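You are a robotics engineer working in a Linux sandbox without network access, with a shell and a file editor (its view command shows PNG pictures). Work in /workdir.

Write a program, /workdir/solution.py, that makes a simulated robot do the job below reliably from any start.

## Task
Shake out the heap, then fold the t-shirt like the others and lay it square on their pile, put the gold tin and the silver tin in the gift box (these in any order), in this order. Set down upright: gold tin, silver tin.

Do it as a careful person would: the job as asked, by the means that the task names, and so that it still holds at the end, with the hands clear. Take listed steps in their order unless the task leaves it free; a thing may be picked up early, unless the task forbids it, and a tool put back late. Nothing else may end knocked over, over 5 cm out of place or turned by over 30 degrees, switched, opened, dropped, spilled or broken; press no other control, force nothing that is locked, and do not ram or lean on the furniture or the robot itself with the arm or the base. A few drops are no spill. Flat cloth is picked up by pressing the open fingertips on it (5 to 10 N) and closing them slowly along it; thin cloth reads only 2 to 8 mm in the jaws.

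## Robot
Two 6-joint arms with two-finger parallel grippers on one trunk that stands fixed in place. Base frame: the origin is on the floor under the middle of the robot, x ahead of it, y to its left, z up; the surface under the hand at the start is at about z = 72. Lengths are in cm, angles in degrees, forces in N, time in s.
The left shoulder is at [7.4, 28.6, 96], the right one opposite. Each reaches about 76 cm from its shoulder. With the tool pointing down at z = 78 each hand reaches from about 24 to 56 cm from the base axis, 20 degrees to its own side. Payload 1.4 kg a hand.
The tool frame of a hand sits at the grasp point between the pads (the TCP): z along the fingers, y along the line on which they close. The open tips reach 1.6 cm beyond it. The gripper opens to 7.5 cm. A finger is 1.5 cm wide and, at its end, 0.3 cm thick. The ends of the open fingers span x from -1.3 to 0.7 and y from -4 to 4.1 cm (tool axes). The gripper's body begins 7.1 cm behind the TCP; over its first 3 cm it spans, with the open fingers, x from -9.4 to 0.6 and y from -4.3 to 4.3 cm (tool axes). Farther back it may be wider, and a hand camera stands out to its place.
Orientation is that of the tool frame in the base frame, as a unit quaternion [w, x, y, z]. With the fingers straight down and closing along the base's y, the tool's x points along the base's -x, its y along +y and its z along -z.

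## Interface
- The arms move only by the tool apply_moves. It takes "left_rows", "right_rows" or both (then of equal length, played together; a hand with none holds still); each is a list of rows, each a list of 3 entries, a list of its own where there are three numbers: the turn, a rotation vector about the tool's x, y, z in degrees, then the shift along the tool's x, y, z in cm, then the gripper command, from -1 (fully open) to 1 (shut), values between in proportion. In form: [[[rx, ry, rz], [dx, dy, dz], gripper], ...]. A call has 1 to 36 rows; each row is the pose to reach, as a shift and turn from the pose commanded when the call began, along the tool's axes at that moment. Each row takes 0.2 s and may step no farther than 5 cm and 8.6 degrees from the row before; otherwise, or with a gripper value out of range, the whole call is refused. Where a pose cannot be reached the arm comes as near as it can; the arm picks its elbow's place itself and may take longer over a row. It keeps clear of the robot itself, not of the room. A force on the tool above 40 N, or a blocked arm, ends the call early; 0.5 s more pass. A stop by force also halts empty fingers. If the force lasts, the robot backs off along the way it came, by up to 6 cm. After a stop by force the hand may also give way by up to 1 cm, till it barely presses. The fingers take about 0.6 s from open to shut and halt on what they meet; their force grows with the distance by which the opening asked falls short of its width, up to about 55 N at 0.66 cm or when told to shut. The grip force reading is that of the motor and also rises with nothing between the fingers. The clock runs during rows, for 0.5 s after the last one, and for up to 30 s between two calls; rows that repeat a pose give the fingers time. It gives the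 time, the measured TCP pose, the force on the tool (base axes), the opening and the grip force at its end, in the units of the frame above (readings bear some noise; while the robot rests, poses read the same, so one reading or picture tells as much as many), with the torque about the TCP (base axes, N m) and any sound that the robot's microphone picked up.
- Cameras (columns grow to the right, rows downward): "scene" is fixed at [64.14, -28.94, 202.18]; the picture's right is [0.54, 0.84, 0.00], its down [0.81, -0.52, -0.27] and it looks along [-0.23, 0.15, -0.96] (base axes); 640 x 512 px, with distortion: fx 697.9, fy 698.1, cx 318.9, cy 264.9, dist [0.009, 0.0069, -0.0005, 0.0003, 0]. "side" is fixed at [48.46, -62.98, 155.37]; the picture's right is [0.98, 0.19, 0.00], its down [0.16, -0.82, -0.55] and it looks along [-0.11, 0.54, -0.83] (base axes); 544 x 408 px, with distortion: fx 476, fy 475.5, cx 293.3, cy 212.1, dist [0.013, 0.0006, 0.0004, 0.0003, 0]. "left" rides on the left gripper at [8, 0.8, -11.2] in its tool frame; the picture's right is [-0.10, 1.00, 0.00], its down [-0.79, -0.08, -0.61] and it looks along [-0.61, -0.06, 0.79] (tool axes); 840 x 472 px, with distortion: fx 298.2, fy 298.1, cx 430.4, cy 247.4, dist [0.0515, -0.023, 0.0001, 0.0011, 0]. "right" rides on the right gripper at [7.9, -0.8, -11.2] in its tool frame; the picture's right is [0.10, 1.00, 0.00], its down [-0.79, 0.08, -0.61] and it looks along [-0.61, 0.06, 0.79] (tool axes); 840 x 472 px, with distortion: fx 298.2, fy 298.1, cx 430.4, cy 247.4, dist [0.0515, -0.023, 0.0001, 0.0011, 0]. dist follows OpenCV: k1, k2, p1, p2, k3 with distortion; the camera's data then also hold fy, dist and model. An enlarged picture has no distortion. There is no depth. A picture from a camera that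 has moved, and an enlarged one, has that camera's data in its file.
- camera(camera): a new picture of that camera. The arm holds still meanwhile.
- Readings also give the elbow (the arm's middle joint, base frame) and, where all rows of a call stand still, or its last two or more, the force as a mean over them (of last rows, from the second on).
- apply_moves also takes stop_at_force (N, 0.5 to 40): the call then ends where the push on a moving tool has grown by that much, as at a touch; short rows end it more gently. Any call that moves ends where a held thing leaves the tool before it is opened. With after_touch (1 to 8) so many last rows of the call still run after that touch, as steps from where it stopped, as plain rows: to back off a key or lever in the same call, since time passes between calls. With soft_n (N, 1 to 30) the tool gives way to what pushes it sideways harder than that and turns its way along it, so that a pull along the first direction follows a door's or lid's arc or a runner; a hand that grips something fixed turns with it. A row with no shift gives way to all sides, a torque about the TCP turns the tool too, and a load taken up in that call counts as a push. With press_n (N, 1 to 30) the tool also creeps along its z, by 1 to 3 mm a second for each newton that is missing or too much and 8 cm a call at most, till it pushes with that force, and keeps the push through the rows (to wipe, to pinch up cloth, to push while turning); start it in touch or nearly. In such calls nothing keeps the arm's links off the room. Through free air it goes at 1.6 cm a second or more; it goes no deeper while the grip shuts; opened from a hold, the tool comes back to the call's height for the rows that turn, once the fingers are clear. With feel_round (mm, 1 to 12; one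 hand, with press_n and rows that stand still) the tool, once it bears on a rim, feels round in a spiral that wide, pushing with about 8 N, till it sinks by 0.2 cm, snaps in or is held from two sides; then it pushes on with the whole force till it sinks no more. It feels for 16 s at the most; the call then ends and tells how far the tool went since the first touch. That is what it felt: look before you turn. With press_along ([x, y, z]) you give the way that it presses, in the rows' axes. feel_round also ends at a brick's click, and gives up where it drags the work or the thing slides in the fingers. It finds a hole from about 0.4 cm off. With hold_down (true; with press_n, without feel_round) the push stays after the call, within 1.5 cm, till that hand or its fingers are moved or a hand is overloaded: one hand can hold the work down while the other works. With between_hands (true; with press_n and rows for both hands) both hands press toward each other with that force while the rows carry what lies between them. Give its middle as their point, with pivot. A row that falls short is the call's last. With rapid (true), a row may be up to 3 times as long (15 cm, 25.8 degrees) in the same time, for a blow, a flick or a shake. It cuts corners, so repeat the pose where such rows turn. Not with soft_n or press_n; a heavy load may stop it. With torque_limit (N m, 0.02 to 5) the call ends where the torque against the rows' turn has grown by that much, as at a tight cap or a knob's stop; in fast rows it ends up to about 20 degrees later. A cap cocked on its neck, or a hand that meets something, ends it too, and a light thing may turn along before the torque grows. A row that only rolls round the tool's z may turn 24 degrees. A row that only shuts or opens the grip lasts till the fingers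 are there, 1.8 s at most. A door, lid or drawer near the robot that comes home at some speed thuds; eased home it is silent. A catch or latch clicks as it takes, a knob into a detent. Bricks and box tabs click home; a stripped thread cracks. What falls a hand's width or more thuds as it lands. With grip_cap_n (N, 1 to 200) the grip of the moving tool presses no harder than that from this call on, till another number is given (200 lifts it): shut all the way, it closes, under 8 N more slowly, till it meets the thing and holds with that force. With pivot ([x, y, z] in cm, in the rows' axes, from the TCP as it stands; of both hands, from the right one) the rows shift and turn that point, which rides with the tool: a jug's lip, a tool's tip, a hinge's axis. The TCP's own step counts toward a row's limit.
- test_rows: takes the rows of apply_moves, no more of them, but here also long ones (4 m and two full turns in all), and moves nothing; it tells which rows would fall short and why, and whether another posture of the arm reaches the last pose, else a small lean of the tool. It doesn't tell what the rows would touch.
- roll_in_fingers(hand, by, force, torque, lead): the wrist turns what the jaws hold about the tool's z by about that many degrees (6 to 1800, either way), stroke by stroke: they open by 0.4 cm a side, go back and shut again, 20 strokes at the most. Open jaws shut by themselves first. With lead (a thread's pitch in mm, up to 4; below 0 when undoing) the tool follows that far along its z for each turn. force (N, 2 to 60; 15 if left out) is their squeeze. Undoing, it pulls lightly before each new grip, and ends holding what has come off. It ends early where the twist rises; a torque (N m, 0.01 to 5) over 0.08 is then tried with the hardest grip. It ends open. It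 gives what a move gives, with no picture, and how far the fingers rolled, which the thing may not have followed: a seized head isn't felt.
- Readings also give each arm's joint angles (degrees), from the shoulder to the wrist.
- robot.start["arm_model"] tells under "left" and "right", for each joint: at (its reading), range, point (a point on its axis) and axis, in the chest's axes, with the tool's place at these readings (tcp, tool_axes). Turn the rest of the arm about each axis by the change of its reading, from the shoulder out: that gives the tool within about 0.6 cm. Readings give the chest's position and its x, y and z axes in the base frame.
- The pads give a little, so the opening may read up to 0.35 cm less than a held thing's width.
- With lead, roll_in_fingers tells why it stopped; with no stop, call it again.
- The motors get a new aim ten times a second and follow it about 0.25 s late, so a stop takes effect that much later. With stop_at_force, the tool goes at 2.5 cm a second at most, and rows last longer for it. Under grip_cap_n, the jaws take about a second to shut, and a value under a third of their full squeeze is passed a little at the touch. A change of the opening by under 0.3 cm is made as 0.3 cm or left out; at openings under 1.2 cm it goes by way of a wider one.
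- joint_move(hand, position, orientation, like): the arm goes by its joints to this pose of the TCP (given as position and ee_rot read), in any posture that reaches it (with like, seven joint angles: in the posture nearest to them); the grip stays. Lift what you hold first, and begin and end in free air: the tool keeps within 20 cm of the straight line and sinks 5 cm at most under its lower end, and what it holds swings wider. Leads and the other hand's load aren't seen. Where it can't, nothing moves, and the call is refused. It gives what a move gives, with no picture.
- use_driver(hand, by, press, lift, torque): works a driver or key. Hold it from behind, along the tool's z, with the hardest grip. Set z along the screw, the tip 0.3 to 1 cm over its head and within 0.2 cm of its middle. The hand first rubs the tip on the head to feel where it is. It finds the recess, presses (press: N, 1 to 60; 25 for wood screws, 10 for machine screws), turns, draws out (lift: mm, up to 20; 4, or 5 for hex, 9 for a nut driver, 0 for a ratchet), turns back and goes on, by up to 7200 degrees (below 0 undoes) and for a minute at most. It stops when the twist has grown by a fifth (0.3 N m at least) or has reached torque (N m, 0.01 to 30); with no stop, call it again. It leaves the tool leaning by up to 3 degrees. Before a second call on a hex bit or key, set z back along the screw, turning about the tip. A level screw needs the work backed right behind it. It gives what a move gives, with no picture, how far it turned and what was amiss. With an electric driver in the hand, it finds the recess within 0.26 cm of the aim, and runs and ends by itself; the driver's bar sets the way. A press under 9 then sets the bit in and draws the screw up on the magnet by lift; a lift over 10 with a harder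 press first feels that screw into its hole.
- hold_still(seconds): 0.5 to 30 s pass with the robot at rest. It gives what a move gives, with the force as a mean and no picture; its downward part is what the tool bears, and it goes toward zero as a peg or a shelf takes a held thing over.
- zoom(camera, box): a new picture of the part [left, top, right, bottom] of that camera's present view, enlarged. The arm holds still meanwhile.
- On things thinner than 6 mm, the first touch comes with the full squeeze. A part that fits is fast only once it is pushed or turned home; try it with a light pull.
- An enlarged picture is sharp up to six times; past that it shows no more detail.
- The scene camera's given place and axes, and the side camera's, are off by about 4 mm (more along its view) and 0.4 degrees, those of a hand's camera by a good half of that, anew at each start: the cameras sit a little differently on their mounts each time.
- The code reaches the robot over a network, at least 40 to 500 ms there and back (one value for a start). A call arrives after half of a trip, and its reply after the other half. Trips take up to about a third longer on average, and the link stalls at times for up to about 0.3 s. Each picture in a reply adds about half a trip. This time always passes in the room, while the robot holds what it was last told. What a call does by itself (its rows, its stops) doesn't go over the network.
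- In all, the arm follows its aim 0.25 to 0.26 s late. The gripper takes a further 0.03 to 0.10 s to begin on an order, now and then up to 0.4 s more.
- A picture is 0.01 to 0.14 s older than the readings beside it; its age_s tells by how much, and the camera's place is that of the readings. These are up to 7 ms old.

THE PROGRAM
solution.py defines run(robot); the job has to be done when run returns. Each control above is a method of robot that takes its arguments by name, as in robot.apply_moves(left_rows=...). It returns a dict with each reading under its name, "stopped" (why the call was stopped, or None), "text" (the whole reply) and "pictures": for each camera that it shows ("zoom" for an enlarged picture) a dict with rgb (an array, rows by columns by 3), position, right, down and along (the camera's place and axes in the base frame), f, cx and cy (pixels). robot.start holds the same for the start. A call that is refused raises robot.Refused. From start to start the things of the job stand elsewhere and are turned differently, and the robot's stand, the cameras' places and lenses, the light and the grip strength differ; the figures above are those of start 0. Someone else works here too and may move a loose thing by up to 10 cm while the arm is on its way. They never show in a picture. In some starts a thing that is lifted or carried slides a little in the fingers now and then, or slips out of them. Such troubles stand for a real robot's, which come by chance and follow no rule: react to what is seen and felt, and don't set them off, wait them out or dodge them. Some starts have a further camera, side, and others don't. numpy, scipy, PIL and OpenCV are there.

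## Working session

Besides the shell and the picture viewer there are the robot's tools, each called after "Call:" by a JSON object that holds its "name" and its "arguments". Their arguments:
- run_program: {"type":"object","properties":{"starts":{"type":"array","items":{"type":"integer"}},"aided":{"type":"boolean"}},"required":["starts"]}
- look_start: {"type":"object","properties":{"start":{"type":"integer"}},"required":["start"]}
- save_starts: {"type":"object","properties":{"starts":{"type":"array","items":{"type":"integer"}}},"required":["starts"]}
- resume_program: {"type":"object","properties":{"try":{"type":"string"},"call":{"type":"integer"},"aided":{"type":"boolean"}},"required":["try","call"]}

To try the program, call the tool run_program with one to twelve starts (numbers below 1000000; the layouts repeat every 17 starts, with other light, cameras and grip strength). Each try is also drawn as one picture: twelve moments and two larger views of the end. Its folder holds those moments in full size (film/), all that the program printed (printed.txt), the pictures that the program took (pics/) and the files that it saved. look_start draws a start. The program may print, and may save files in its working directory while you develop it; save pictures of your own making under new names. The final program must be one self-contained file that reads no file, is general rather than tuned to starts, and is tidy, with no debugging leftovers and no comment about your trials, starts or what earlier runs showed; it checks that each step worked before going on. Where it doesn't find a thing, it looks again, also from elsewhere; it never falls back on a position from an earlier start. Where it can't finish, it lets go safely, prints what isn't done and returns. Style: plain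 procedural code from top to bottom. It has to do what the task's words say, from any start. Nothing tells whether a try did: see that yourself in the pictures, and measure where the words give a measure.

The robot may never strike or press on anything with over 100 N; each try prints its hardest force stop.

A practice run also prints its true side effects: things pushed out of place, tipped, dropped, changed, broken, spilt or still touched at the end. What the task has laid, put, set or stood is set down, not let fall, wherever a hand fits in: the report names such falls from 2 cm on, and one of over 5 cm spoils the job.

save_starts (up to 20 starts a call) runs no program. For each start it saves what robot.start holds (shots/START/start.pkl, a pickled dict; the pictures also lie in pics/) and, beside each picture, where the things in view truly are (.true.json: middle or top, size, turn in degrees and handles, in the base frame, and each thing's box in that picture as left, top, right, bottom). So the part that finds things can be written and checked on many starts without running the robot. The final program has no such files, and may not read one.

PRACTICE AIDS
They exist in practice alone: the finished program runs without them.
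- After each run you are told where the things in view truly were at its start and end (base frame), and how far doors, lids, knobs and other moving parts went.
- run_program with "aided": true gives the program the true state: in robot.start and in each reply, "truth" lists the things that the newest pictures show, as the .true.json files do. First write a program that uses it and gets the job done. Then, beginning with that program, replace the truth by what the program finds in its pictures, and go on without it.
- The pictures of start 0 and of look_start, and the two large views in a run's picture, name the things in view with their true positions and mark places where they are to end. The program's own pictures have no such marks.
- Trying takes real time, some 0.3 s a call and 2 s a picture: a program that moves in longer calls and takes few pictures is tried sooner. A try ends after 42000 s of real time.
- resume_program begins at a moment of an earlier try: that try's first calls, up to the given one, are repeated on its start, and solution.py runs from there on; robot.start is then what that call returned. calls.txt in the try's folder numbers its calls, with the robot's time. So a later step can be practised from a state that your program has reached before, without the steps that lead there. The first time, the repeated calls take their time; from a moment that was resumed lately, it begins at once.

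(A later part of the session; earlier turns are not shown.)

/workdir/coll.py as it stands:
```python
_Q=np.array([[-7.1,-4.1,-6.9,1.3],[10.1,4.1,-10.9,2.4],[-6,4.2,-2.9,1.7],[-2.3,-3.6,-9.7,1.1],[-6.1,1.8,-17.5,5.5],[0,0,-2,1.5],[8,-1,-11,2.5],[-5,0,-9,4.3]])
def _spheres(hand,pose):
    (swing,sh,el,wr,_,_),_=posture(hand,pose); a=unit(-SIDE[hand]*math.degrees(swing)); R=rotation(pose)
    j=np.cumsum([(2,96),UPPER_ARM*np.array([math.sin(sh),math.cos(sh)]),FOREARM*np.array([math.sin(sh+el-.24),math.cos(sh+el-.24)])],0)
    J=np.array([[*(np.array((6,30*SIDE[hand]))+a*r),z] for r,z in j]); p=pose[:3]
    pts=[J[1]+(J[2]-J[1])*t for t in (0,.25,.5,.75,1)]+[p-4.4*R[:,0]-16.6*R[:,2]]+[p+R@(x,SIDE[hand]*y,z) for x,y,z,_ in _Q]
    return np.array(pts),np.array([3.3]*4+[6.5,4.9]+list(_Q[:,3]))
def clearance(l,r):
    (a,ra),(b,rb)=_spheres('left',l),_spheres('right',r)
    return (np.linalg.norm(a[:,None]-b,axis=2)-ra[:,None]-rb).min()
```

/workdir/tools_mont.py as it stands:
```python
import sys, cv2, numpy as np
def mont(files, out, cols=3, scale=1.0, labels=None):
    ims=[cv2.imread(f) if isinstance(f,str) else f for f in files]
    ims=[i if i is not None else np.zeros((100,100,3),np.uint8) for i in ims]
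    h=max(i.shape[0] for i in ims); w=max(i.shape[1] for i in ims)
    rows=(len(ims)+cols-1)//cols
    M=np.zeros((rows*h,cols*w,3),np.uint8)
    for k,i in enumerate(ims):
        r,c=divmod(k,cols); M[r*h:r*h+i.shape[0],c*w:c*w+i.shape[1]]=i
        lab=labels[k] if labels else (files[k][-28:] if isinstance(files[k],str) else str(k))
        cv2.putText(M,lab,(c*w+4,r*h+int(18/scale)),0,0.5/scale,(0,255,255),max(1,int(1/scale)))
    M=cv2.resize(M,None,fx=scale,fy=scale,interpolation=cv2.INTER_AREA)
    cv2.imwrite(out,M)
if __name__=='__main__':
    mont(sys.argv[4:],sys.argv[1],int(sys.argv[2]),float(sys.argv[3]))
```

```bash
cd /workdir && cat src/b_vision.py
```

```text
# ------------------------------------------------------------------ vision
# Pictures are redrawn as maps of a level plane; what a camera doesn't show is NaN.

PIXELS = 4
MAP_X, MAP_Y = np.meshgrid(np.arange(-40, 100, 1 / PIXELS), np.arange(-110, 70, 1 / PIXELS), indexing='ij')
MAP = np.stack([MAP_X, MAP_Y], -1).astype(np.float32)


def turned(points, degrees):
    c, s = unit(degrees)
    return np.asarray(points, float) @ np.array([[c, s], [-s, c]])


def distance(a, b):
    return np.linalg.norm(np.asarray(a)[..., :2] - np.asarray(b)[..., :2], axis=-1)


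def project(picture, points):
    offset = np.asarray(points, np.float32) - np.float32(picture['position'])
    depth = offset @ np.float32(picture['along'])
    depth = np.where(depth < 1, np.nan, depth)
    x, y = offset @ np.float32(picture['right']) / depth, offset @ np.float32(picture['down']) / depth
    k1, k2, p1, p2, k3 = picture.get('dist', (0, 0, 0, 0, 0))
    r2 = x * x + y * y
    scale = np.where(r2 > 3.2, np.nan, 1 + r2 * (k1 + r2 * (k2 + r2 * k3)))
    u = x * scale + 2 * p1 * x * y + p2 * (r2 + 2 * x * x)
    v = y * scale + p1 * (r2 + 2 * y * y) + 2 * p2 * x * y
    return np.stack([picture['cx'] + picture['f'] * u, picture['cy'] + picture.get('fy', picture['f']) * v], -1)


def balanced(rgb):
    """The colours scaled so that the light table is white."""
    rgb = cv2.GaussianBlur(rgb, (0, 0), 0.7).astype(np.float32)
    some = rgb[::4, ::4].reshape(-1, 3)
    some = some[some.min(1) > 0.6 * some.max(1)]
    return rgb / np.median(some[some.sum(1) >= np.percentile(some.sum(1), 60)], 0)


def blank_gripper(picture, hand):
    half = gap(hand) / 2
    finger = [(0.9, -0.2, 1.9), (0.9, 0.5, 1.9), (-1.5, -0.2, 1.9), (1, 3.4, -5), (1, -0.3, -6), (-5, -0.3, -4)]
    parts = [[(x, side * (half + y), z) for x, y, z in finger] for side in (1, -1)]
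    parts.append([(x, side * max(4.6, half + 3.2), z) for side in (1, -1) for x, z in ((1, -5.8), (-1, -9), (-6, -4))])
    for part in parts:
        pixels = project(picture, position(hand) + np.array(part) @ measured_axes(hand).T)
        outline = cv2.convexHull(np.int32(pixels[~np.isnan(pixels).any(1)]))
        cv2.fillConvexPoly(picture['colour'], outline, (np.nan,) * 3)


def snap(robot, camera):
    picture = dict(robot.camera(camera=camera)['pictures'][camera])
    picture['colour'] = balanced(picture['rgb'])
    if camera in HANDS:
        blank_gripper(picture, camera)
    return picture


def top_view(picture, z):
    pixels = project(picture, np.dstack([MAP, np.full_like(MAP[..., 0], z)]))
    return cv2.remap(picture['colour'], np.nan_to_num(pixels, nan=-99).astype(np.float32), None, cv2.INTER_LINEAR,
                     borderValue=(np.nan,) * 3)


def known(view):
    return ~np.isnan(view[..., 0])


def teal(view):
    r, g, b = np.moveaxis(view, -1, 0)
    return (g - r > 0.18 * (g + r)) & (b > 0.8 * g) & (b < 1.2 * g) & (g > 0.05)


def red(view):
    r, g, b = np.moveaxis(view, -1, 0)
    return (r > 1.7 * g) & (r > 1.7 * b) & (g < 1.45 * b) & (r > 0.12)


def ochre(view):
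    """The gold tin, the wooden board and the badge on the shirts."""
    r, g, b = np.moveaxis(view, -1, 0)
    return (r > 1.45 * b) & (g > 1.2 * b) & (r > 1.03 * g) & (r < 1.7 * g) & (r > 0.15)


def pale(view, least=0.6):
    return (view.min(-1) > 0.75 * view.max(-1)) & (view.mean(-1) > least)


def morph(mask, operation, radius):
    size = 2 * int(round(radius * PIXELS)) + 1
    disc = cv2.getStructuringElement(cv2.MORPH_ELLIPSE, (size, size))
    return cv2.morphologyEx(mask.astype(np.uint8), operation, disc) > 0


def patches(mask, least):
    """The connected patches of at least that area, largest first, with their holes filled."""
    outlines = cv2.findContours(mask.astype(np.uint8), cv2.RETR_EXTERNAL, cv2.CHAIN_APPROX_NONE)[0]
    outlines = [o for o in outlines if cv2.contourArea(o) >= least * PIXELS ** 2]
    return [cv2.drawContours(np.zeros(mask.shape, np.uint8), [o], -1, 1, -1) > 0
            for o in sorted(outlines, key=cv2.contourArea, reverse=True)]


def sample(image, points):
    index = np.round((np.asarray(points) - MAP[0, 0]) * PIXELS).astype(int)
    return image[np.clip(index[..., 0], 0, image.shape[0] - 1), np.clip(index[..., 1], 0, image.shape[1] - 1)]


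def grid(reach):
    steps = np.arange(-int(reach * PIXELS), int(reach * PIXELS) + 1) / PIXELS
    return np.stack(np.meshgrid(steps, steps, indexing='ij'), -1)


def depth_in(points, centre, angle, size):
    """How far the points lie inside a rectangle; below zero outside it."""
    return np.min(np.array(size) / 2 - abs(turned(points - np.asarray(centre), -angle)), -1)


def fit_rectangle(score, size, near, reach, angles):
    """The centre, angle and quality of the rectangle with most score just inside its border and least outside."""
    offsets = grid(int(math.hypot(*size) / 2 + 2))
    near = np.round(np.asarray(near[:2], float) * PIXELS) / PIXELS
    window = np.nan_to_num(sample(score, near + grid(offsets.max() + reach))).astype(np.float32)

    def best_at(angle):
        depth = depth_in(offsets, (0, 0), angle, size)
        kernel = np.float32(np.clip(3 * depth, -1, 1) * np.clip(1.5 - abs(depth), 0, 1))
        response = cv2.matchTemplate(window, kernel, cv2.TM_CCORR) / abs(kernel).sum()
        return near + grid(reach).reshape(-1, 2)[response.argmax()], float(angle), float(response.max())

    rough = max(map(best_at, angles), key=lambda fit: fit[2])
    return max(map(best_at, rough[1] + np.arange(-3, 3.1, 0.5)), key=lambda fit: fit[2])


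# ------------------------------------------------------ tray, box and tins

TRAY_SIZE, TRAY_FLOOR = (27.0, 15.0), 72.4
BOX_SIZE, BOX_FLOOR, BOX_RIM = (12.5, 12.5), 72.8, 77.4
TIN_RADIUS, TIN_HEIGHT = 2.05, 5.8


def footprint(picture, colour, low, high):
    """1 under an upright thing of this colour, -1 beside it and 0 where the picture doesn't tell."""
    views = [top_view(picture, z) for z in (low, high)]
    beside = (known(views[0]) & ~colour(views[0])) | (known(views[1]) & ~colour(views[1]))
    return (colour(views[0]) & colour(views[1])).astype(np.float32) - beside


def find_box(picture, near=None):
    score = footprint(picture, red, TRAY_FLOOR + 0.2, BOX_RIM)
    guesses = [MAP[patch].mean(0) for patch in patches(score > 0, 40)[:4]] if near is None else [near]
    fits = [fit_rectangle(score, BOX_SIZE, guess, 11, range(-45, 45, 5)) for guess in guesses]
    best = max(fits, key=lambda fit: fit[2], default=None)
    return best if best and best[2] > (0.62 if near is None else 0.35) else None


def find_tray(picture, near, angles):
    view = top_view(picture, TRAY_FLOOR + 0.3)
    around = view.mean(-1)[(distance(MAP, near) < 24) & pale(view, 0.3)]
    light = np.percentile(around, 70) if len(around) else 1
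    score = np.clip((0.68 - view.mean(-1) / light) / 0.15, -1, 1) * (view.min(-1) > 0.6 * view.max(-1))
    fit = fit_rectangle(score, TRAY_SIZE, near, 12, angles)
    return fit if fit[2] > 0.25 else None


def find_tin(picture, kind, near, reach):
    """The middle of the gold or the silver tin, from the outline of its lid, sides and foot, or None."""
    eye, lid = np.array(picture['position']), TRAY_FLOOR + TIN_HEIGHT
    view = top_view(picture, lid)
    slopes = np.stack(np.gradient(cv2.GaussianBlur(np.log(view + 0.1), (0, 0), 0.6), axis=(0, 1)), -1)
    spots = np.round(np.asarray(near[:2]) * PIXELS) / PIXELS + grid(reach)

    def edge(angle, depth):
        points = eye[:2] + (spots + TIN_RADIUS * unit(angle) - eye[:2]) * (eye[2] - lid) / (eye[2] - lid + depth)
        slope = np.nan_to_num(sample(slopes, points))
        across, along = (np.linalg.norm(slope @ unit(angle + turn), axis=-1) for turn in (0, 90))
        return (across - along) / (np.hypot(across, along) + 0.05)

    outline = [(angle, 0) for angle in range(0, 360, 15)]
    if eye[2] < lid + 30:
        front = heading(eye[:2] - near[:2])
        outline += [(front + side * 80, depth) for side in (1, -1) for depth in (1, 2, 3, 4, 5)]
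        outline += [(front + angle, TIN_HEIGHT) for angle in range(-75, 76, 15)]
    colour = ochre(view) if kind == 'gold' else pale(view, 0.15 if eye[2] < lid + 30 else 0.42)
    share = np.mean([sample(colour, spots + 1.4 * unit(angle)) for angle in range(0, 360, 30)], 0)
    score = np.mean([edge(*point) for point in outline], 0) * np.clip(share / 0.6, 0, 1)
    log('tin', kind, score.max())
    return spots[score > 0.95 * score.max()].mean(0) if score.max() > 0.22 else None


def find_edge(view, tray):
    """The direction across the table's near edge and the edge's distance from the robot's axis."""
    shade = np.where(pale(view, 0.2), np.log(view.mean(-1) + 0.05), np.nan)
    along = np.arange(-45, 45, 0.5)[:, None]
    steps = []
    for angle in range(round(tray[1]) - 28, round(tray[1]) + 29):
        across = tray[0] @ unit(angle) + np.arange(-32, -10, 0.25)[:, None, None]
        lines = sample(shade, across * unit(angle) + (along + tray[0] @ unit(angle + 90)) * unit(angle + 90))
        rises = np.clip(np.minimum(lines[6:], lines[5:-1]) - np.maximum(lines[:-6], lines[1:-5]), -0.2, 0.2)
        seam = np.clip(lines[5:-1] - np.fmin(lines[2:-4], lines[3:-3]), 0, 0.2)
        score = np.nansum((rises + seam) * (lines[6:] > -0.35), 1)
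        steps.append((score.max(), angle, float(across[score.argmax() + 3, 0, 0])))
    return max(steps)[1:]


# ----------------------------------------------------------- pile and table

PILE_SIZE, PILE_TOP = (24.4, 21.5), 78.8
BOARD_SIZE, BOARD_TOP = (30.0, 25.0), 72.6


def cloth_colour(view):
    """The shirts' teal with their print."""
    plain = teal(view)
    return plain | (known(view) & morph(plain, cv2.MORPH_CLOSE, 0.75))


def badge(view):
    return morph(ochre(view) & morph(teal(view), cv2.MORPH_CLOSE, 5), cv2.MORPH_OPEN, 0.5)


def find_pile(picture, near=None):
    """The middle of the pile and the direction from its badge to its collar, or None."""
    score = footprint(picture, lambda view: cloth_colour(view) | badge(view), BOARD_TOP + 1, PILE_TOP - 1)
    if near is None:
        board = morph(ochre(top_view(picture, BOARD_TOP)), cv2.MORPH_OPEN, 0.25)
        found = patches(score > 0, 200)
        if not found:
            return None
        near = MAP[max(found, key=lambda patch: (morph(patch, cv2.MORPH_DILATE, 5) & ~patch & board).sum())].mean(0)
    centre, angle, quality = fit_rectangle(score, (23, 23), near, 9, range(-45, 45, 5))
    mark = badge(top_view(picture, PILE_TOP)) & (depth_in(MAP, centre, angle, (23, 23)) > 0)
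    if quality < 0.2 or mark.sum() < 4 * PIXELS ** 2:
        return None
    upward = heading(centre - MAP[mark].mean(0))
    return fit_rectangle(score, PILE_SIZE, centre, 3, upward + wrap(angle - upward, 90) + np.arange(-5, 6, 5))


def arm_shadow(picture, z):
    """The part of the map that the arms hide from a fixed camera."""
    shadow = np.zeros(MAP_X.shape, np.uint8)
    eye = np.array(picture['position'])
    for hand in HANDS:
        axes = measured_axes(hand)
        wrist = position(hand) - 4.4 * axes[:, 0] - 14 * axes[:, 2]
        elbow = np.array(reading[hand + '_elbow'])
        upper = wrist - 8 * axes[:, 2]
        chain = [(6, 30 * SIDE[hand], 96), elbow, upper, wrist]
        for point in np.vstack([np.linspace(a, b, 10) for a, b in zip(chain, chain[1:])]):
            scale = (eye[2] - z) / max(eye[2] - point[2], 10)
            row, column = (eye[:2] + (point[:2] - eye[:2]) * scale - MAP[0, 0]) * PIXELS
            cv2.circle(shadow, (int(column), int(row)), int(6 * scale * PIXELS), 1, -1)
    return shadow > 0


def overview(robot, z, wanted):
    """The scene camera's map, filled in from the side camera where it lacks something wanted."""
    view = np.full((*MAP_X.shape, 3), np.nan, np.float32)
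    for camera in ('scene', 'side'):
        if camera in place['cameras'] and (wanted & ~known(view)).sum() > 8 * PIXELS ** 2:
            picture = snap(robot, camera)
            more = top_view(picture, z)
            fresh = ~known(view) & (~arm_shadow(picture, z) | cloth_colour(more))
            view[fresh] = more[fresh]
    return view
```

```bash
cd /workdir && cat src/c_things.py src/x_debug.py src/t1.py
```

```text
# ------------------------------------------------------------------ survey

def look_at(robot, hand, spot, height=32):
    """A picture from a hand that stands back from the spot, so that its fingers don't hide it."""
    bearing = outward(hand, spot)
    out = np.clip(distance(spot, (6, 30 * SIDE[hand])) - 0.6 * height, 26, 50)
    pose = at(hand, (*(np.array([6, 30 * SIDE[hand]]) + out * unit(bearing)), TABLE + height), bearing, 20, 0, 7.5)
    move(robot, {hand: here(hand, (0, 0, max(0, 88 - position(hand)[2])))}, {hand: pose})
    return snap(robot, hand)


def locate_tray(robot, near=None):
    """The tray's middle and the direction from its tins to its box."""
    for camera in ('scene', 'left', 'right'):
        picture = snap(robot, camera) if camera == 'scene' else look_at(robot, camera, (45, 0) if near is None else near)
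        box = find_box(picture)
        guess = box[0] if box else near
        tray = None if guess is None else find_tray(picture, guess, range(-90, 90, 5))
        if camera in HANDS:
            park(robot, camera)
        if tray:
            return tray
    raise Failed('the tray was not found')


def locate_pile(robot):
    for bearing in (-45, -80, -10, -115):
        picture = look_at(robot, 'right', (6, -30) + 58 * unit(bearing), 38)
        rough = find_pile(picture)
        pile = rough and find_pile(look_at(robot, 'right', rough[0]), rough[0])
        if pile:
            return pile
    raise Failed('the pile was not found')


def survey(robot):
    """Finds the tray, the table's edge, the pile and what else stands in the way."""
    place['cameras'] = list(robot.start['pictures'])
    park(robot, *HANDS)
    tray = place['tray'] = place['tray home'] = locate_tray(robot)
    place['slant'], place['edge'] = find_edge(top_view(snap(robot, 'scene'), TABLE), tray)
    on_table = MAP @ unit(place['slant']) > place['edge'] + 2
    view = overview(robot, TABLE + 1.5, on_table & (MAP_X < 85) & (MAP_Y > 0) & (MAP_Y < 45))
    view = np.where(np.isnan(view), top_view(look_at(robot, 'left', (55, 28), 40), TABLE + 1.5), view)
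    view = np.where(np.isnan(view), top_view(look_at(robot, 'left', (36, 26), 36), TABLE + 1.5), view)
    things = morph(known(view) & ~pale(view, 0.42) & ~cloth_colour(view), cv2.MORPH_OPEN, 0.75)
    things &= on_table & (depth_in(MAP, *tray[:2], TRAY_SIZE) < -3) & (MAP_Y > tray[0][1])
    place['things'] = MAP[::3, ::3][things[::3, ::3]]
    dump('survey', view, [things])
    park(robot, 'left')


# -------------------------------------------------------------------- tray

RIM = (3.2 - TRAY_SIZE[0] / 2, TRAY_SIZE[1] / 2 - 0.2)


def rim_of(tray):
    """The place on the left rim where the tray is held, and the tray's direction."""
    return np.array([*(tray[0] + turned(RIM, tray[1])), tray[1]])


def tray_passes(start, end, room):
    """Whether the tray clears the other things while its rim goes straight from start to end."""
    return not any((depth_in(place['things'], rim[:2] - turned(RIM, rim[2]), rim[2], TRAY_SIZE) > -room).any()
                   for rim in np.linspace(start, end, 9)[1:])


def tray_route(start, end):
    """The rim's way round the other things, with one bend as far to the left as may be."""
    low, high = sorted((start[1], end[1]))
    for room in (1.5, 0.5):
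        for y in np.arange(high, low - 0.1, -1.5):
            bend = np.array([max(start[0], end[0]), y, 0])
            if tray_passes(start, bend, room) and tray_passes(bend, end, room):
                return [bend, end]
    return None


def tray_parking():
    """A free place for the tray's rim, as far from the middle of the table as the left arm reaches."""
    spots = [np.array([x, y, 0]) for x in np.arange(40, 63, 1.5) for y in np.arange(8, 38, 1.5)
             if distance((x, y), (6, 30)) < 56]
    for spot in sorted(spots, key=lambda spot: -spot[1] - 0.25 * spot[0]):
        if tray_passes(spot, spot, 2.5) and tray_route(rim_of(place['tray']), spot):
            return spot
    raise Failed('there is no free place for the tray')


def slide_tray(robot, goal):
    """Takes the tray by its rim and slides it till the rim is at the goal."""
    def pose(rim, lift=0, opening=None):
        return tips_on(at('left', (*rim[:2], TABLE + 3), rim[2], opening=opening), TRAY_FLOOR + lift)

    for _ in range(6):
        rim = start = rim_of(place['tray'])
        if distance(rim, goal) < 2.2 and abs(rim[2] - goal[2]) < 7:
            return
        for _ in range(3):
            move(robot, {'left': pose(rim, 14, 7.5)}, {'left': pose(rim, 8, 7.5)})
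            seen = find_tray(snap(robot, 'left'), place['tray'][0], np.arange(-40, 41, 5) + rim[2])
            place['tray'] = seen or place['tray']
            rim, before = rim_of(place['tray']), rim
            if distance(rim, before) < 3:
                break
        end = goal + (rim - start) * (distance(rim, start) < 3)
        pressed = pressing('left', pose(rim, 0, 2.6), 3)
        move(robot, {'left': pose(rim, 7.5, 2.6), 'rows': 3}, {'left': pose(rim, 0, 2.6)}, {'left': pressed},
             {'left': shifted(pressed, opening=0), 'rows': 4}, {'left': pose(rim, 0.5, 0)}, step=2.5)
        if 0.1 < gap('left') < 0.8:
            move(robot, *({'left': pose(bend + end - goal, 0.6)} for bend in tray_route(rim + goal - end, goal) or [goal]),
                 step=2, turn=4)
        held = np.array([*position('left')[:2], aimed['left'][BEARING] + aimed['left'][ROLL]])
        let_go(robot, 'left')
        park(robot, 'left')
        place['tray'] = locate_tray(robot, held[:2] - turned(RIM, held[2]))
    raise Failed('the tray did not get to its place')


# -------------------------------------------------------------------- tins

def locate_tin(robot, kind):
    centre = place['tray'][0]
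    for camera in ('scene', 'left', 'right'):
        picture = snap(robot, camera) if camera == 'scene' else look_at(robot, camera, centre)
        tin, box = find_tin(picture, kind, centre, 22), find_box(picture)
        if camera in HANDS:
            park(robot, camera)
        if tin is not None and box:
            return tin, box, find_tin(picture, 'silver' if kind == 'gold' else 'gold', centre, 22)
    raise Failed('the %s tin was not found' % kind)


def in_box(tin, box):
    return tin is not None and depth_in(tin, *box[:2], BOX_SIZE) > 1


def grip_bearings(hand, tin, box, other):
    """Bearings, first those at which the open fingers pass farthest from the box and the other tin."""
    def room(bearing):
        fingers = np.array([tin + side * 3.8 * unit(bearing + 90) for side in (1, -1)])
        from_tin = 9 if other is None else distance(fingers, other).min() - TIN_RADIUS
        return min(2.5, from_tin, -depth_in(fingers, *box[:2], BOX_SIZE).max())

    straight = outward(hand, tin)
    return sorted(straight + np.arange(-100, 101, 10), key=lambda bearing: abs(bearing - straight) / 80 - room(bearing))


def put_tin_in_box(robot, kind):
    grip = TRAY_FLOOR + TIN_HEIGHT - 1
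    for _ in range(5):
        tin, box, other = locate_tin(robot, kind)
        if in_box(tin, box):
            return
        hand = min(HANDS, key=lambda hand: distance(box[0], (6, 30 * SIDE[hand])))
        bearing = outward(hand, box[0])
        spread = 7 / (1.6 + abs(unit(bearing - box[1])).max())
        offset = spread * unit(bearing)
        if in_box(other, box):
            offset = max((offset, -offset), key=lambda offset: distance(box[0] + offset, other))
        tilt = max(0, *(at(hand, (*spot, grip + 7))[TILT] for spot in (tin, box[0] + offset)))

        def pose(spot, z, yaw, opening=np.nan):
            return np.array([*spot, z, yaw, tilt, 0, opening])

        bearings = [b for b in grip_bearings(hand, tin, box, other) if joint_margin(hand, pose(tin, grip + 5, b)) > 6]
        taking = next((b for b in bearings if reaches(robot, hand, pose(tin - (0.5, 0), grip - 0.5, b))), bearing)
        move(robot, {hand: pose(tin, grip + 12, taking, 7.5)}, {hand: pose(tin, grip + 5, taking)})
        seen = find_tin(snap(robot, hand), kind, tin, 3.5)
        if seen is not None:
            move(robot, {hand: pose(seen, grip + 4, taking, 6.8)}, {hand: pose(seen, grip, taking)}, step=2)
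        if seen is not None and np.linalg.norm(position(hand) - (*seen, grip)) < 1.3:
            move(robot, {hand: here(hand, opening=0), 'rows': 5}, grip_cap_n=25)
            taken_at = position(hand)[2]
            if abs(gap(hand) - 2 * TIN_RADIUS) < 0.7 and move(
                    robot, {hand: here(hand, (0, 0, 7))}, {hand: pose(box[0] + offset, taken_at + 7, bearing)}, step=2.5):
                box = find_box(snap(robot, hand), box[0]) or box
                move(robot, {hand: pose(box[0] + offset, taken_at + 6.5, bearing)})
                down = pose(box[0] + offset, taken_at + BOX_FLOOR - TRAY_FLOOR, bearing)
                move(robot, {hand: down}, {hand: pressing(hand, down, 2)}, step=1.5)
            move(robot, {hand: here(hand, opening=max(5.4, gap(hand)))}, grip_cap_n=200)
            move(robot, {hand: here(hand, (0, 0, 8))}, step=2.5)
        park(robot, hand)
    raise Failed('the %s tin did not get into the box' % kind)


import os, time
START = int(os.getcwd().split('start')[-1].split('_')[0]) if 'start' in os.getcwd() else 0
_LOG = open('log.txt', 'w')
NCALL = [0]
TRUTH = {}
def log(*a):
    def f(v):
        if isinstance(v, (np.ndarray, float, np.floating)): return np.round(np.asarray(v, float), 2 if np.ndim(v) == 0 else 1).tolist()
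        if isinstance(v, (tuple, list)): return [f(x) for x in v]
        if isinstance(v, dict): return {k: f(x) for k, x in v.items()}
        return v
    print(*[f(v) for v in a], file=_LOG, flush=True)
def note_truth(r):
    for t in r.get('truth', []) if isinstance(r.get('truth'), list) else []:
        if 'centre' in t: TRUTH[t['name'] + (' %d' % round((t['centre'][2] - 73.6) / 2.1) if t['name'].startswith('folded') else '')] = t
def shirt_truth():
    return TRUTH.get('teal promo t-shirt', {})
def which(p):
    if 'own_corners' not in shirt_truth(): return None
    c = np.array(shirt_truth()['own_corners']); d = np.linalg.norm(c[:, :len(p)] - p, axis=1)
    return 'HHSS'[d.argmin()] + '%d:%.0f' % (d.argmin(), d.min())
class Spy:
    def __init__(s, robot):
        s.robot = robot; s.start = robot.start; s.Refused = robot.Refused; s.t0 = time.time(); note_truth(robot.start)
    def __getattr__(s, name):
        def call(**k):
            import sys
            f = sys._getframe(1); names = []
            while f and f.f_code.co_name != 'run':
                if f.f_code.co_name not in ('play', 'move', 'go', 'snap', 'overview', '<listcomp>', '<dictcomp>'): names.append(f.f_code.co_name)
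                f = f.f_back
            r = getattr(s.robot, name)(**k); NCALL[0] += 1; note_truth(r)
            tag = '%d %s' % (NCALL[0], '<'.join(names[:2]))
            if name == 'apply_moves':
                parts = []
                for h in HANDS:
                    if h + '_rows' in k:
                        w, x, y, z = r[h + '_ee_rot']
                        e = np.degrees((Rotation.from_quat([x, y, z, w]).inv() * Rotation.from_matrix(rotation(aimed[h]))).magnitude())
                        parts.append('%s %s e%s %.0f° F%s w%.2f' % (h[0], ','.join('%.1f' % v for v in aimed[h][:3]) + ',' + ','.join('%.0f' % v for v in aimed[h][3:6]), ','.join('%.1f' % v for v in np.array(r[h + '_position']) - aimed[h][:3]), e, ','.join('%.0f' % v for v in r[h + '_ft_force']), r[h + '_grip_width']))
                log(tag, 't=%.0f/%.0f' % (r['time'], time.time() - s.t0), ' | '.join(parts))
                extra = [l for l in r['text'].split('\n') if not l.startswith(('time', 'left_', 'right_', 'chest', 'truth')) and 'joints allow' not in l]
                if extra or r['stopped']: log('    TEXT', (r['stopped'] or '')[:110], ' | '.join(extra)[:300])
            else:
                t = shirt_truth()
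                log(tag, k.get('camera', name), *([np.array(t['own_corners']).round().astype(int).tolist(), 'neck', t.get('neck'), 'open', t.get('lies_open')] if t and k.get('camera') == 'scene' and 'own_corners' in t else []))
            return r
        return call
def dump(name, view, masks=(), points=(), box=(10, 95, -75, 45), lines=()):
    im = np.clip(np.nan_to_num(view) * 215, 0, 255).astype(np.uint8)[:, :, ::-1].copy()
    px = lambda p: (int((p[1] + 110) * PIXELS), int((p[0] + 40) * PIXELS))
    a, b = px((box[0], box[2])), px((box[1], box[3]))
    if box == (10, 95, -75, 45):
        import pickle
        with open('d_%03d_%s.pkl' % (NCALL[0], name), 'wb') as f:
            pickle.dump({'view': np.float16(view[a[1]:b[1], a[0]:b[0]]), 'truth': shirt_truth(), 'place': place, 'aimed': aimed, 'reading': {k: v for k, v in reading.items() if k not in ('pictures', 'truth', 'text')}}, f)
    for m, c in zip(masks, ((0, 255, 255), (255, 0, 255), (0, 128, 255))):
        cv2.drawContours(im, cv2.findContours(m.astype(np.uint8), cv2.RETR_LIST, cv2.CHAIN_APPROX_NONE)[0], -1, c, 1)
    for p in points: cv2.circle(im, px(p), 4, (0, 0, 255), -1)
    for P in lines: cv2.polylines(im, [np.array([px(p) for p in P])], True, (0, 0, 255), 1)
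    t = shirt_truth()
    if 'own_corners' in t:
        for i, p in enumerate(t['own_corners']): cv2.circle(im, px(p), 3, (255, 128, 0) if i < 2 else (255, 255, 255), -1)
        if t.get('neck'): cv2.circle(im, px(t['neck']), 3, (0, 255, 0), -1)
    cv2.imwrite('v_%03d_%s.png' % (NCALL[0], name), im[max(a[1], 0):b[1], max(a[0], 0):b[0]][::-1, ::-1])


def run(robot):
    robot = Spy(robot); reading.update(robot.start)
    for hand in HANDS: take_measured_pose(hand)
    try:
        survey(robot)
        log('tray', place['tray'], 'edge', place['slant'], place['edge'])
        pile = locate_pile(robot); log('pile', pile); park(robot, 'right')
        if abs(place['slant']) < 10:
            spot = tray_parking(); log('parking', spot)
            slide_tray(robot, spot); log('tray', place['tray'])
            slide_tray(robot, rim_of(place['tray home'])); log('tray', place['tray'])
        for kind in ('gold', 'silver'):
            put_tin_in_box(robot, kind)
    except Failed as trouble:
        print('Not done:', trouble)
```

```bash
cd /workdir && cat dev.py && cat vm.py pm.py
```

```text
import os,json,glob,sys,pickle
import numpy as np, cv2
from PIL import Image
for _f in sorted(glob.glob('/workdir/src/[a-e]_*.py')): exec(open(_f).read())
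def log(*a): LOGS.append(a)
LOGS=[]
def dump(*a,**k): pass
def load(f):
    p=json.load(open(f[:-4]+'.json')); p['rgb']=np.array(Image.open(f).convert('RGB')); p['colour']=balanced(p['rgb']); return p
def truth(n,cam='*'):
    t=sum([(lambda j: j if isinstance(j,list) else j['things'])(json.load(open(f))) for f in glob.glob(f'/workdir/shots/{n}/pics/000_{cam}.true.json')],[])
    return {x['name']:x for x in t if 'centre' in x}
SHOTS=sorted(int(d) for d in os.listdir('/workdir/shots'))
def fine(p,z,box,k=12):
    X_,Y_=np.meshgrid(np.arange(box[1],box[0],-1/k),np.arange(box[3],box[2],-1/k),indexing='ij')
    px=project(p,np.dstack([X_,Y_,np.full_like(X_,z)]))
    im=cv2.remap(p['rgb'],np.nan_to_num(px,nan=-99).astype(np.float32),None,cv2.INTER_CUBIC)[:,:,::-1].copy()
    for x in range(int(np.ceil(box[0]/5))*5,box[1],5):
        r=int((box[1]-x)*k); im[min(r,len(im)-1),::4]=(0,0,255); cv2.putText(im,str(x),(0,r),0,0.4,(0,0,255))
    for y in range(int(np.ceil(box[2]/5))*5,box[3],5):
        c=min(int((box[3]-y)*k),im.shape[1]-1); im[::4,c]=(0,0,255); cv2.putText(im,str(y),(c,10),0,0.4,(0,0,255))
    return im
def corners_of(c,a,size): return turned(np.array([(1,1),(1,-1),(-1,-1),(-1,1)])*np.array(size)/2,a)+c
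def show(view,lines=(),masks=(),box=(20,80,-60,25),text='',points=()):
    im=np.clip(np.nan_to_num(view)*215,0,255).astype(np.uint8)[:,:,::-1].copy()
    px=lambda p:(int((p[1]+110)*PIXELS),int((p[0]+40)*PIXELS))
    for m,c in zip(masks,((0,255,255),(255,0,255),(0,128,255))):
        cv2.drawContours(im,cv2.findContours(m.astype(np.uint8),cv2.RETR_LIST,cv2.CHAIN_APPROX_NONE)[0],-1,c,1)
    for P in lines: cv2.polylines(im,[np.array([px(p) for p in P])],True,(0,0,255),1)
    for p in points:
        if p is not None: cv2.circle(im,px(p),3,(0,0,255),-1)
    a,b=px((box[0],box[2])),px((box[1],box[3]))
    im=im[a[1]:b[1],a[0]:b[0]][::-1,::-1].copy()
    cv2.putText(im,text,(2,12),0,0.42,(255,0,0),1); return im
def tile(ims,cols,out='/workdir/tmp/m.png',scale=1):
    h=max(i.shape[0] for i in ims); w=max(i.shape[1] for i in ims)
    ims=[cv2.copyMakeBorder(i,0,h-i.shape[0],0,w-i.shape[1],0) for i in ims]
    while len(ims)%cols: ims.append(np.zeros_like(ims[0]))
    im=np.vstack([np.hstack(ims[i:i+cols]) for i in range(0,len(ims),cols)])
    cv2.imwrite(out,cv2.resize(im,None,fx=scale,fy=scale,interpolation=cv2.INTER_AREA))
exec(open('/workdir/coll.py').read())
import sys,glob,numpy as np,cv2
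from tools_mont import mont
run=sys.argv[1]; pat=sys.argv[2]; cols=int(sys.argv[3]); sc=float(sys.argv[4]); starts=sys.argv[5:]
ds=sorted(glob.glob(f'runs/{run}_start*'),key=lambda d:int(d.split('start')[-1].split('_')[0]))
if starts: ds=[d for d in ds if d.split('start')[-1] in starts]
fs=[];lab=[]
for d in ds:
    f=sorted(x for p in pat.split(',') for x in glob.glob(d+'/'+p))
    fs+=f; lab+=[d.split('start')[-1]+' '+x.split('/')[-1][:-4] for x in f]
mont(fs,'tmp/m.png',cols,sc,lab); print(len(fs))
import sys,glob
from tools_mont import mont
fs=sorted(glob.glob(f'runs/{sys.argv[1]}_start*/pics/*.png'))
if len(sys.argv)>4: fs=eval('fs['+sys.argv[4]+']')
mont(fs,'tmp/m.png',int(sys.argv[2]),float(sys.argv[3]),[f.split('/')[-1][:-4] for f in fs]); print(len(fs))
```

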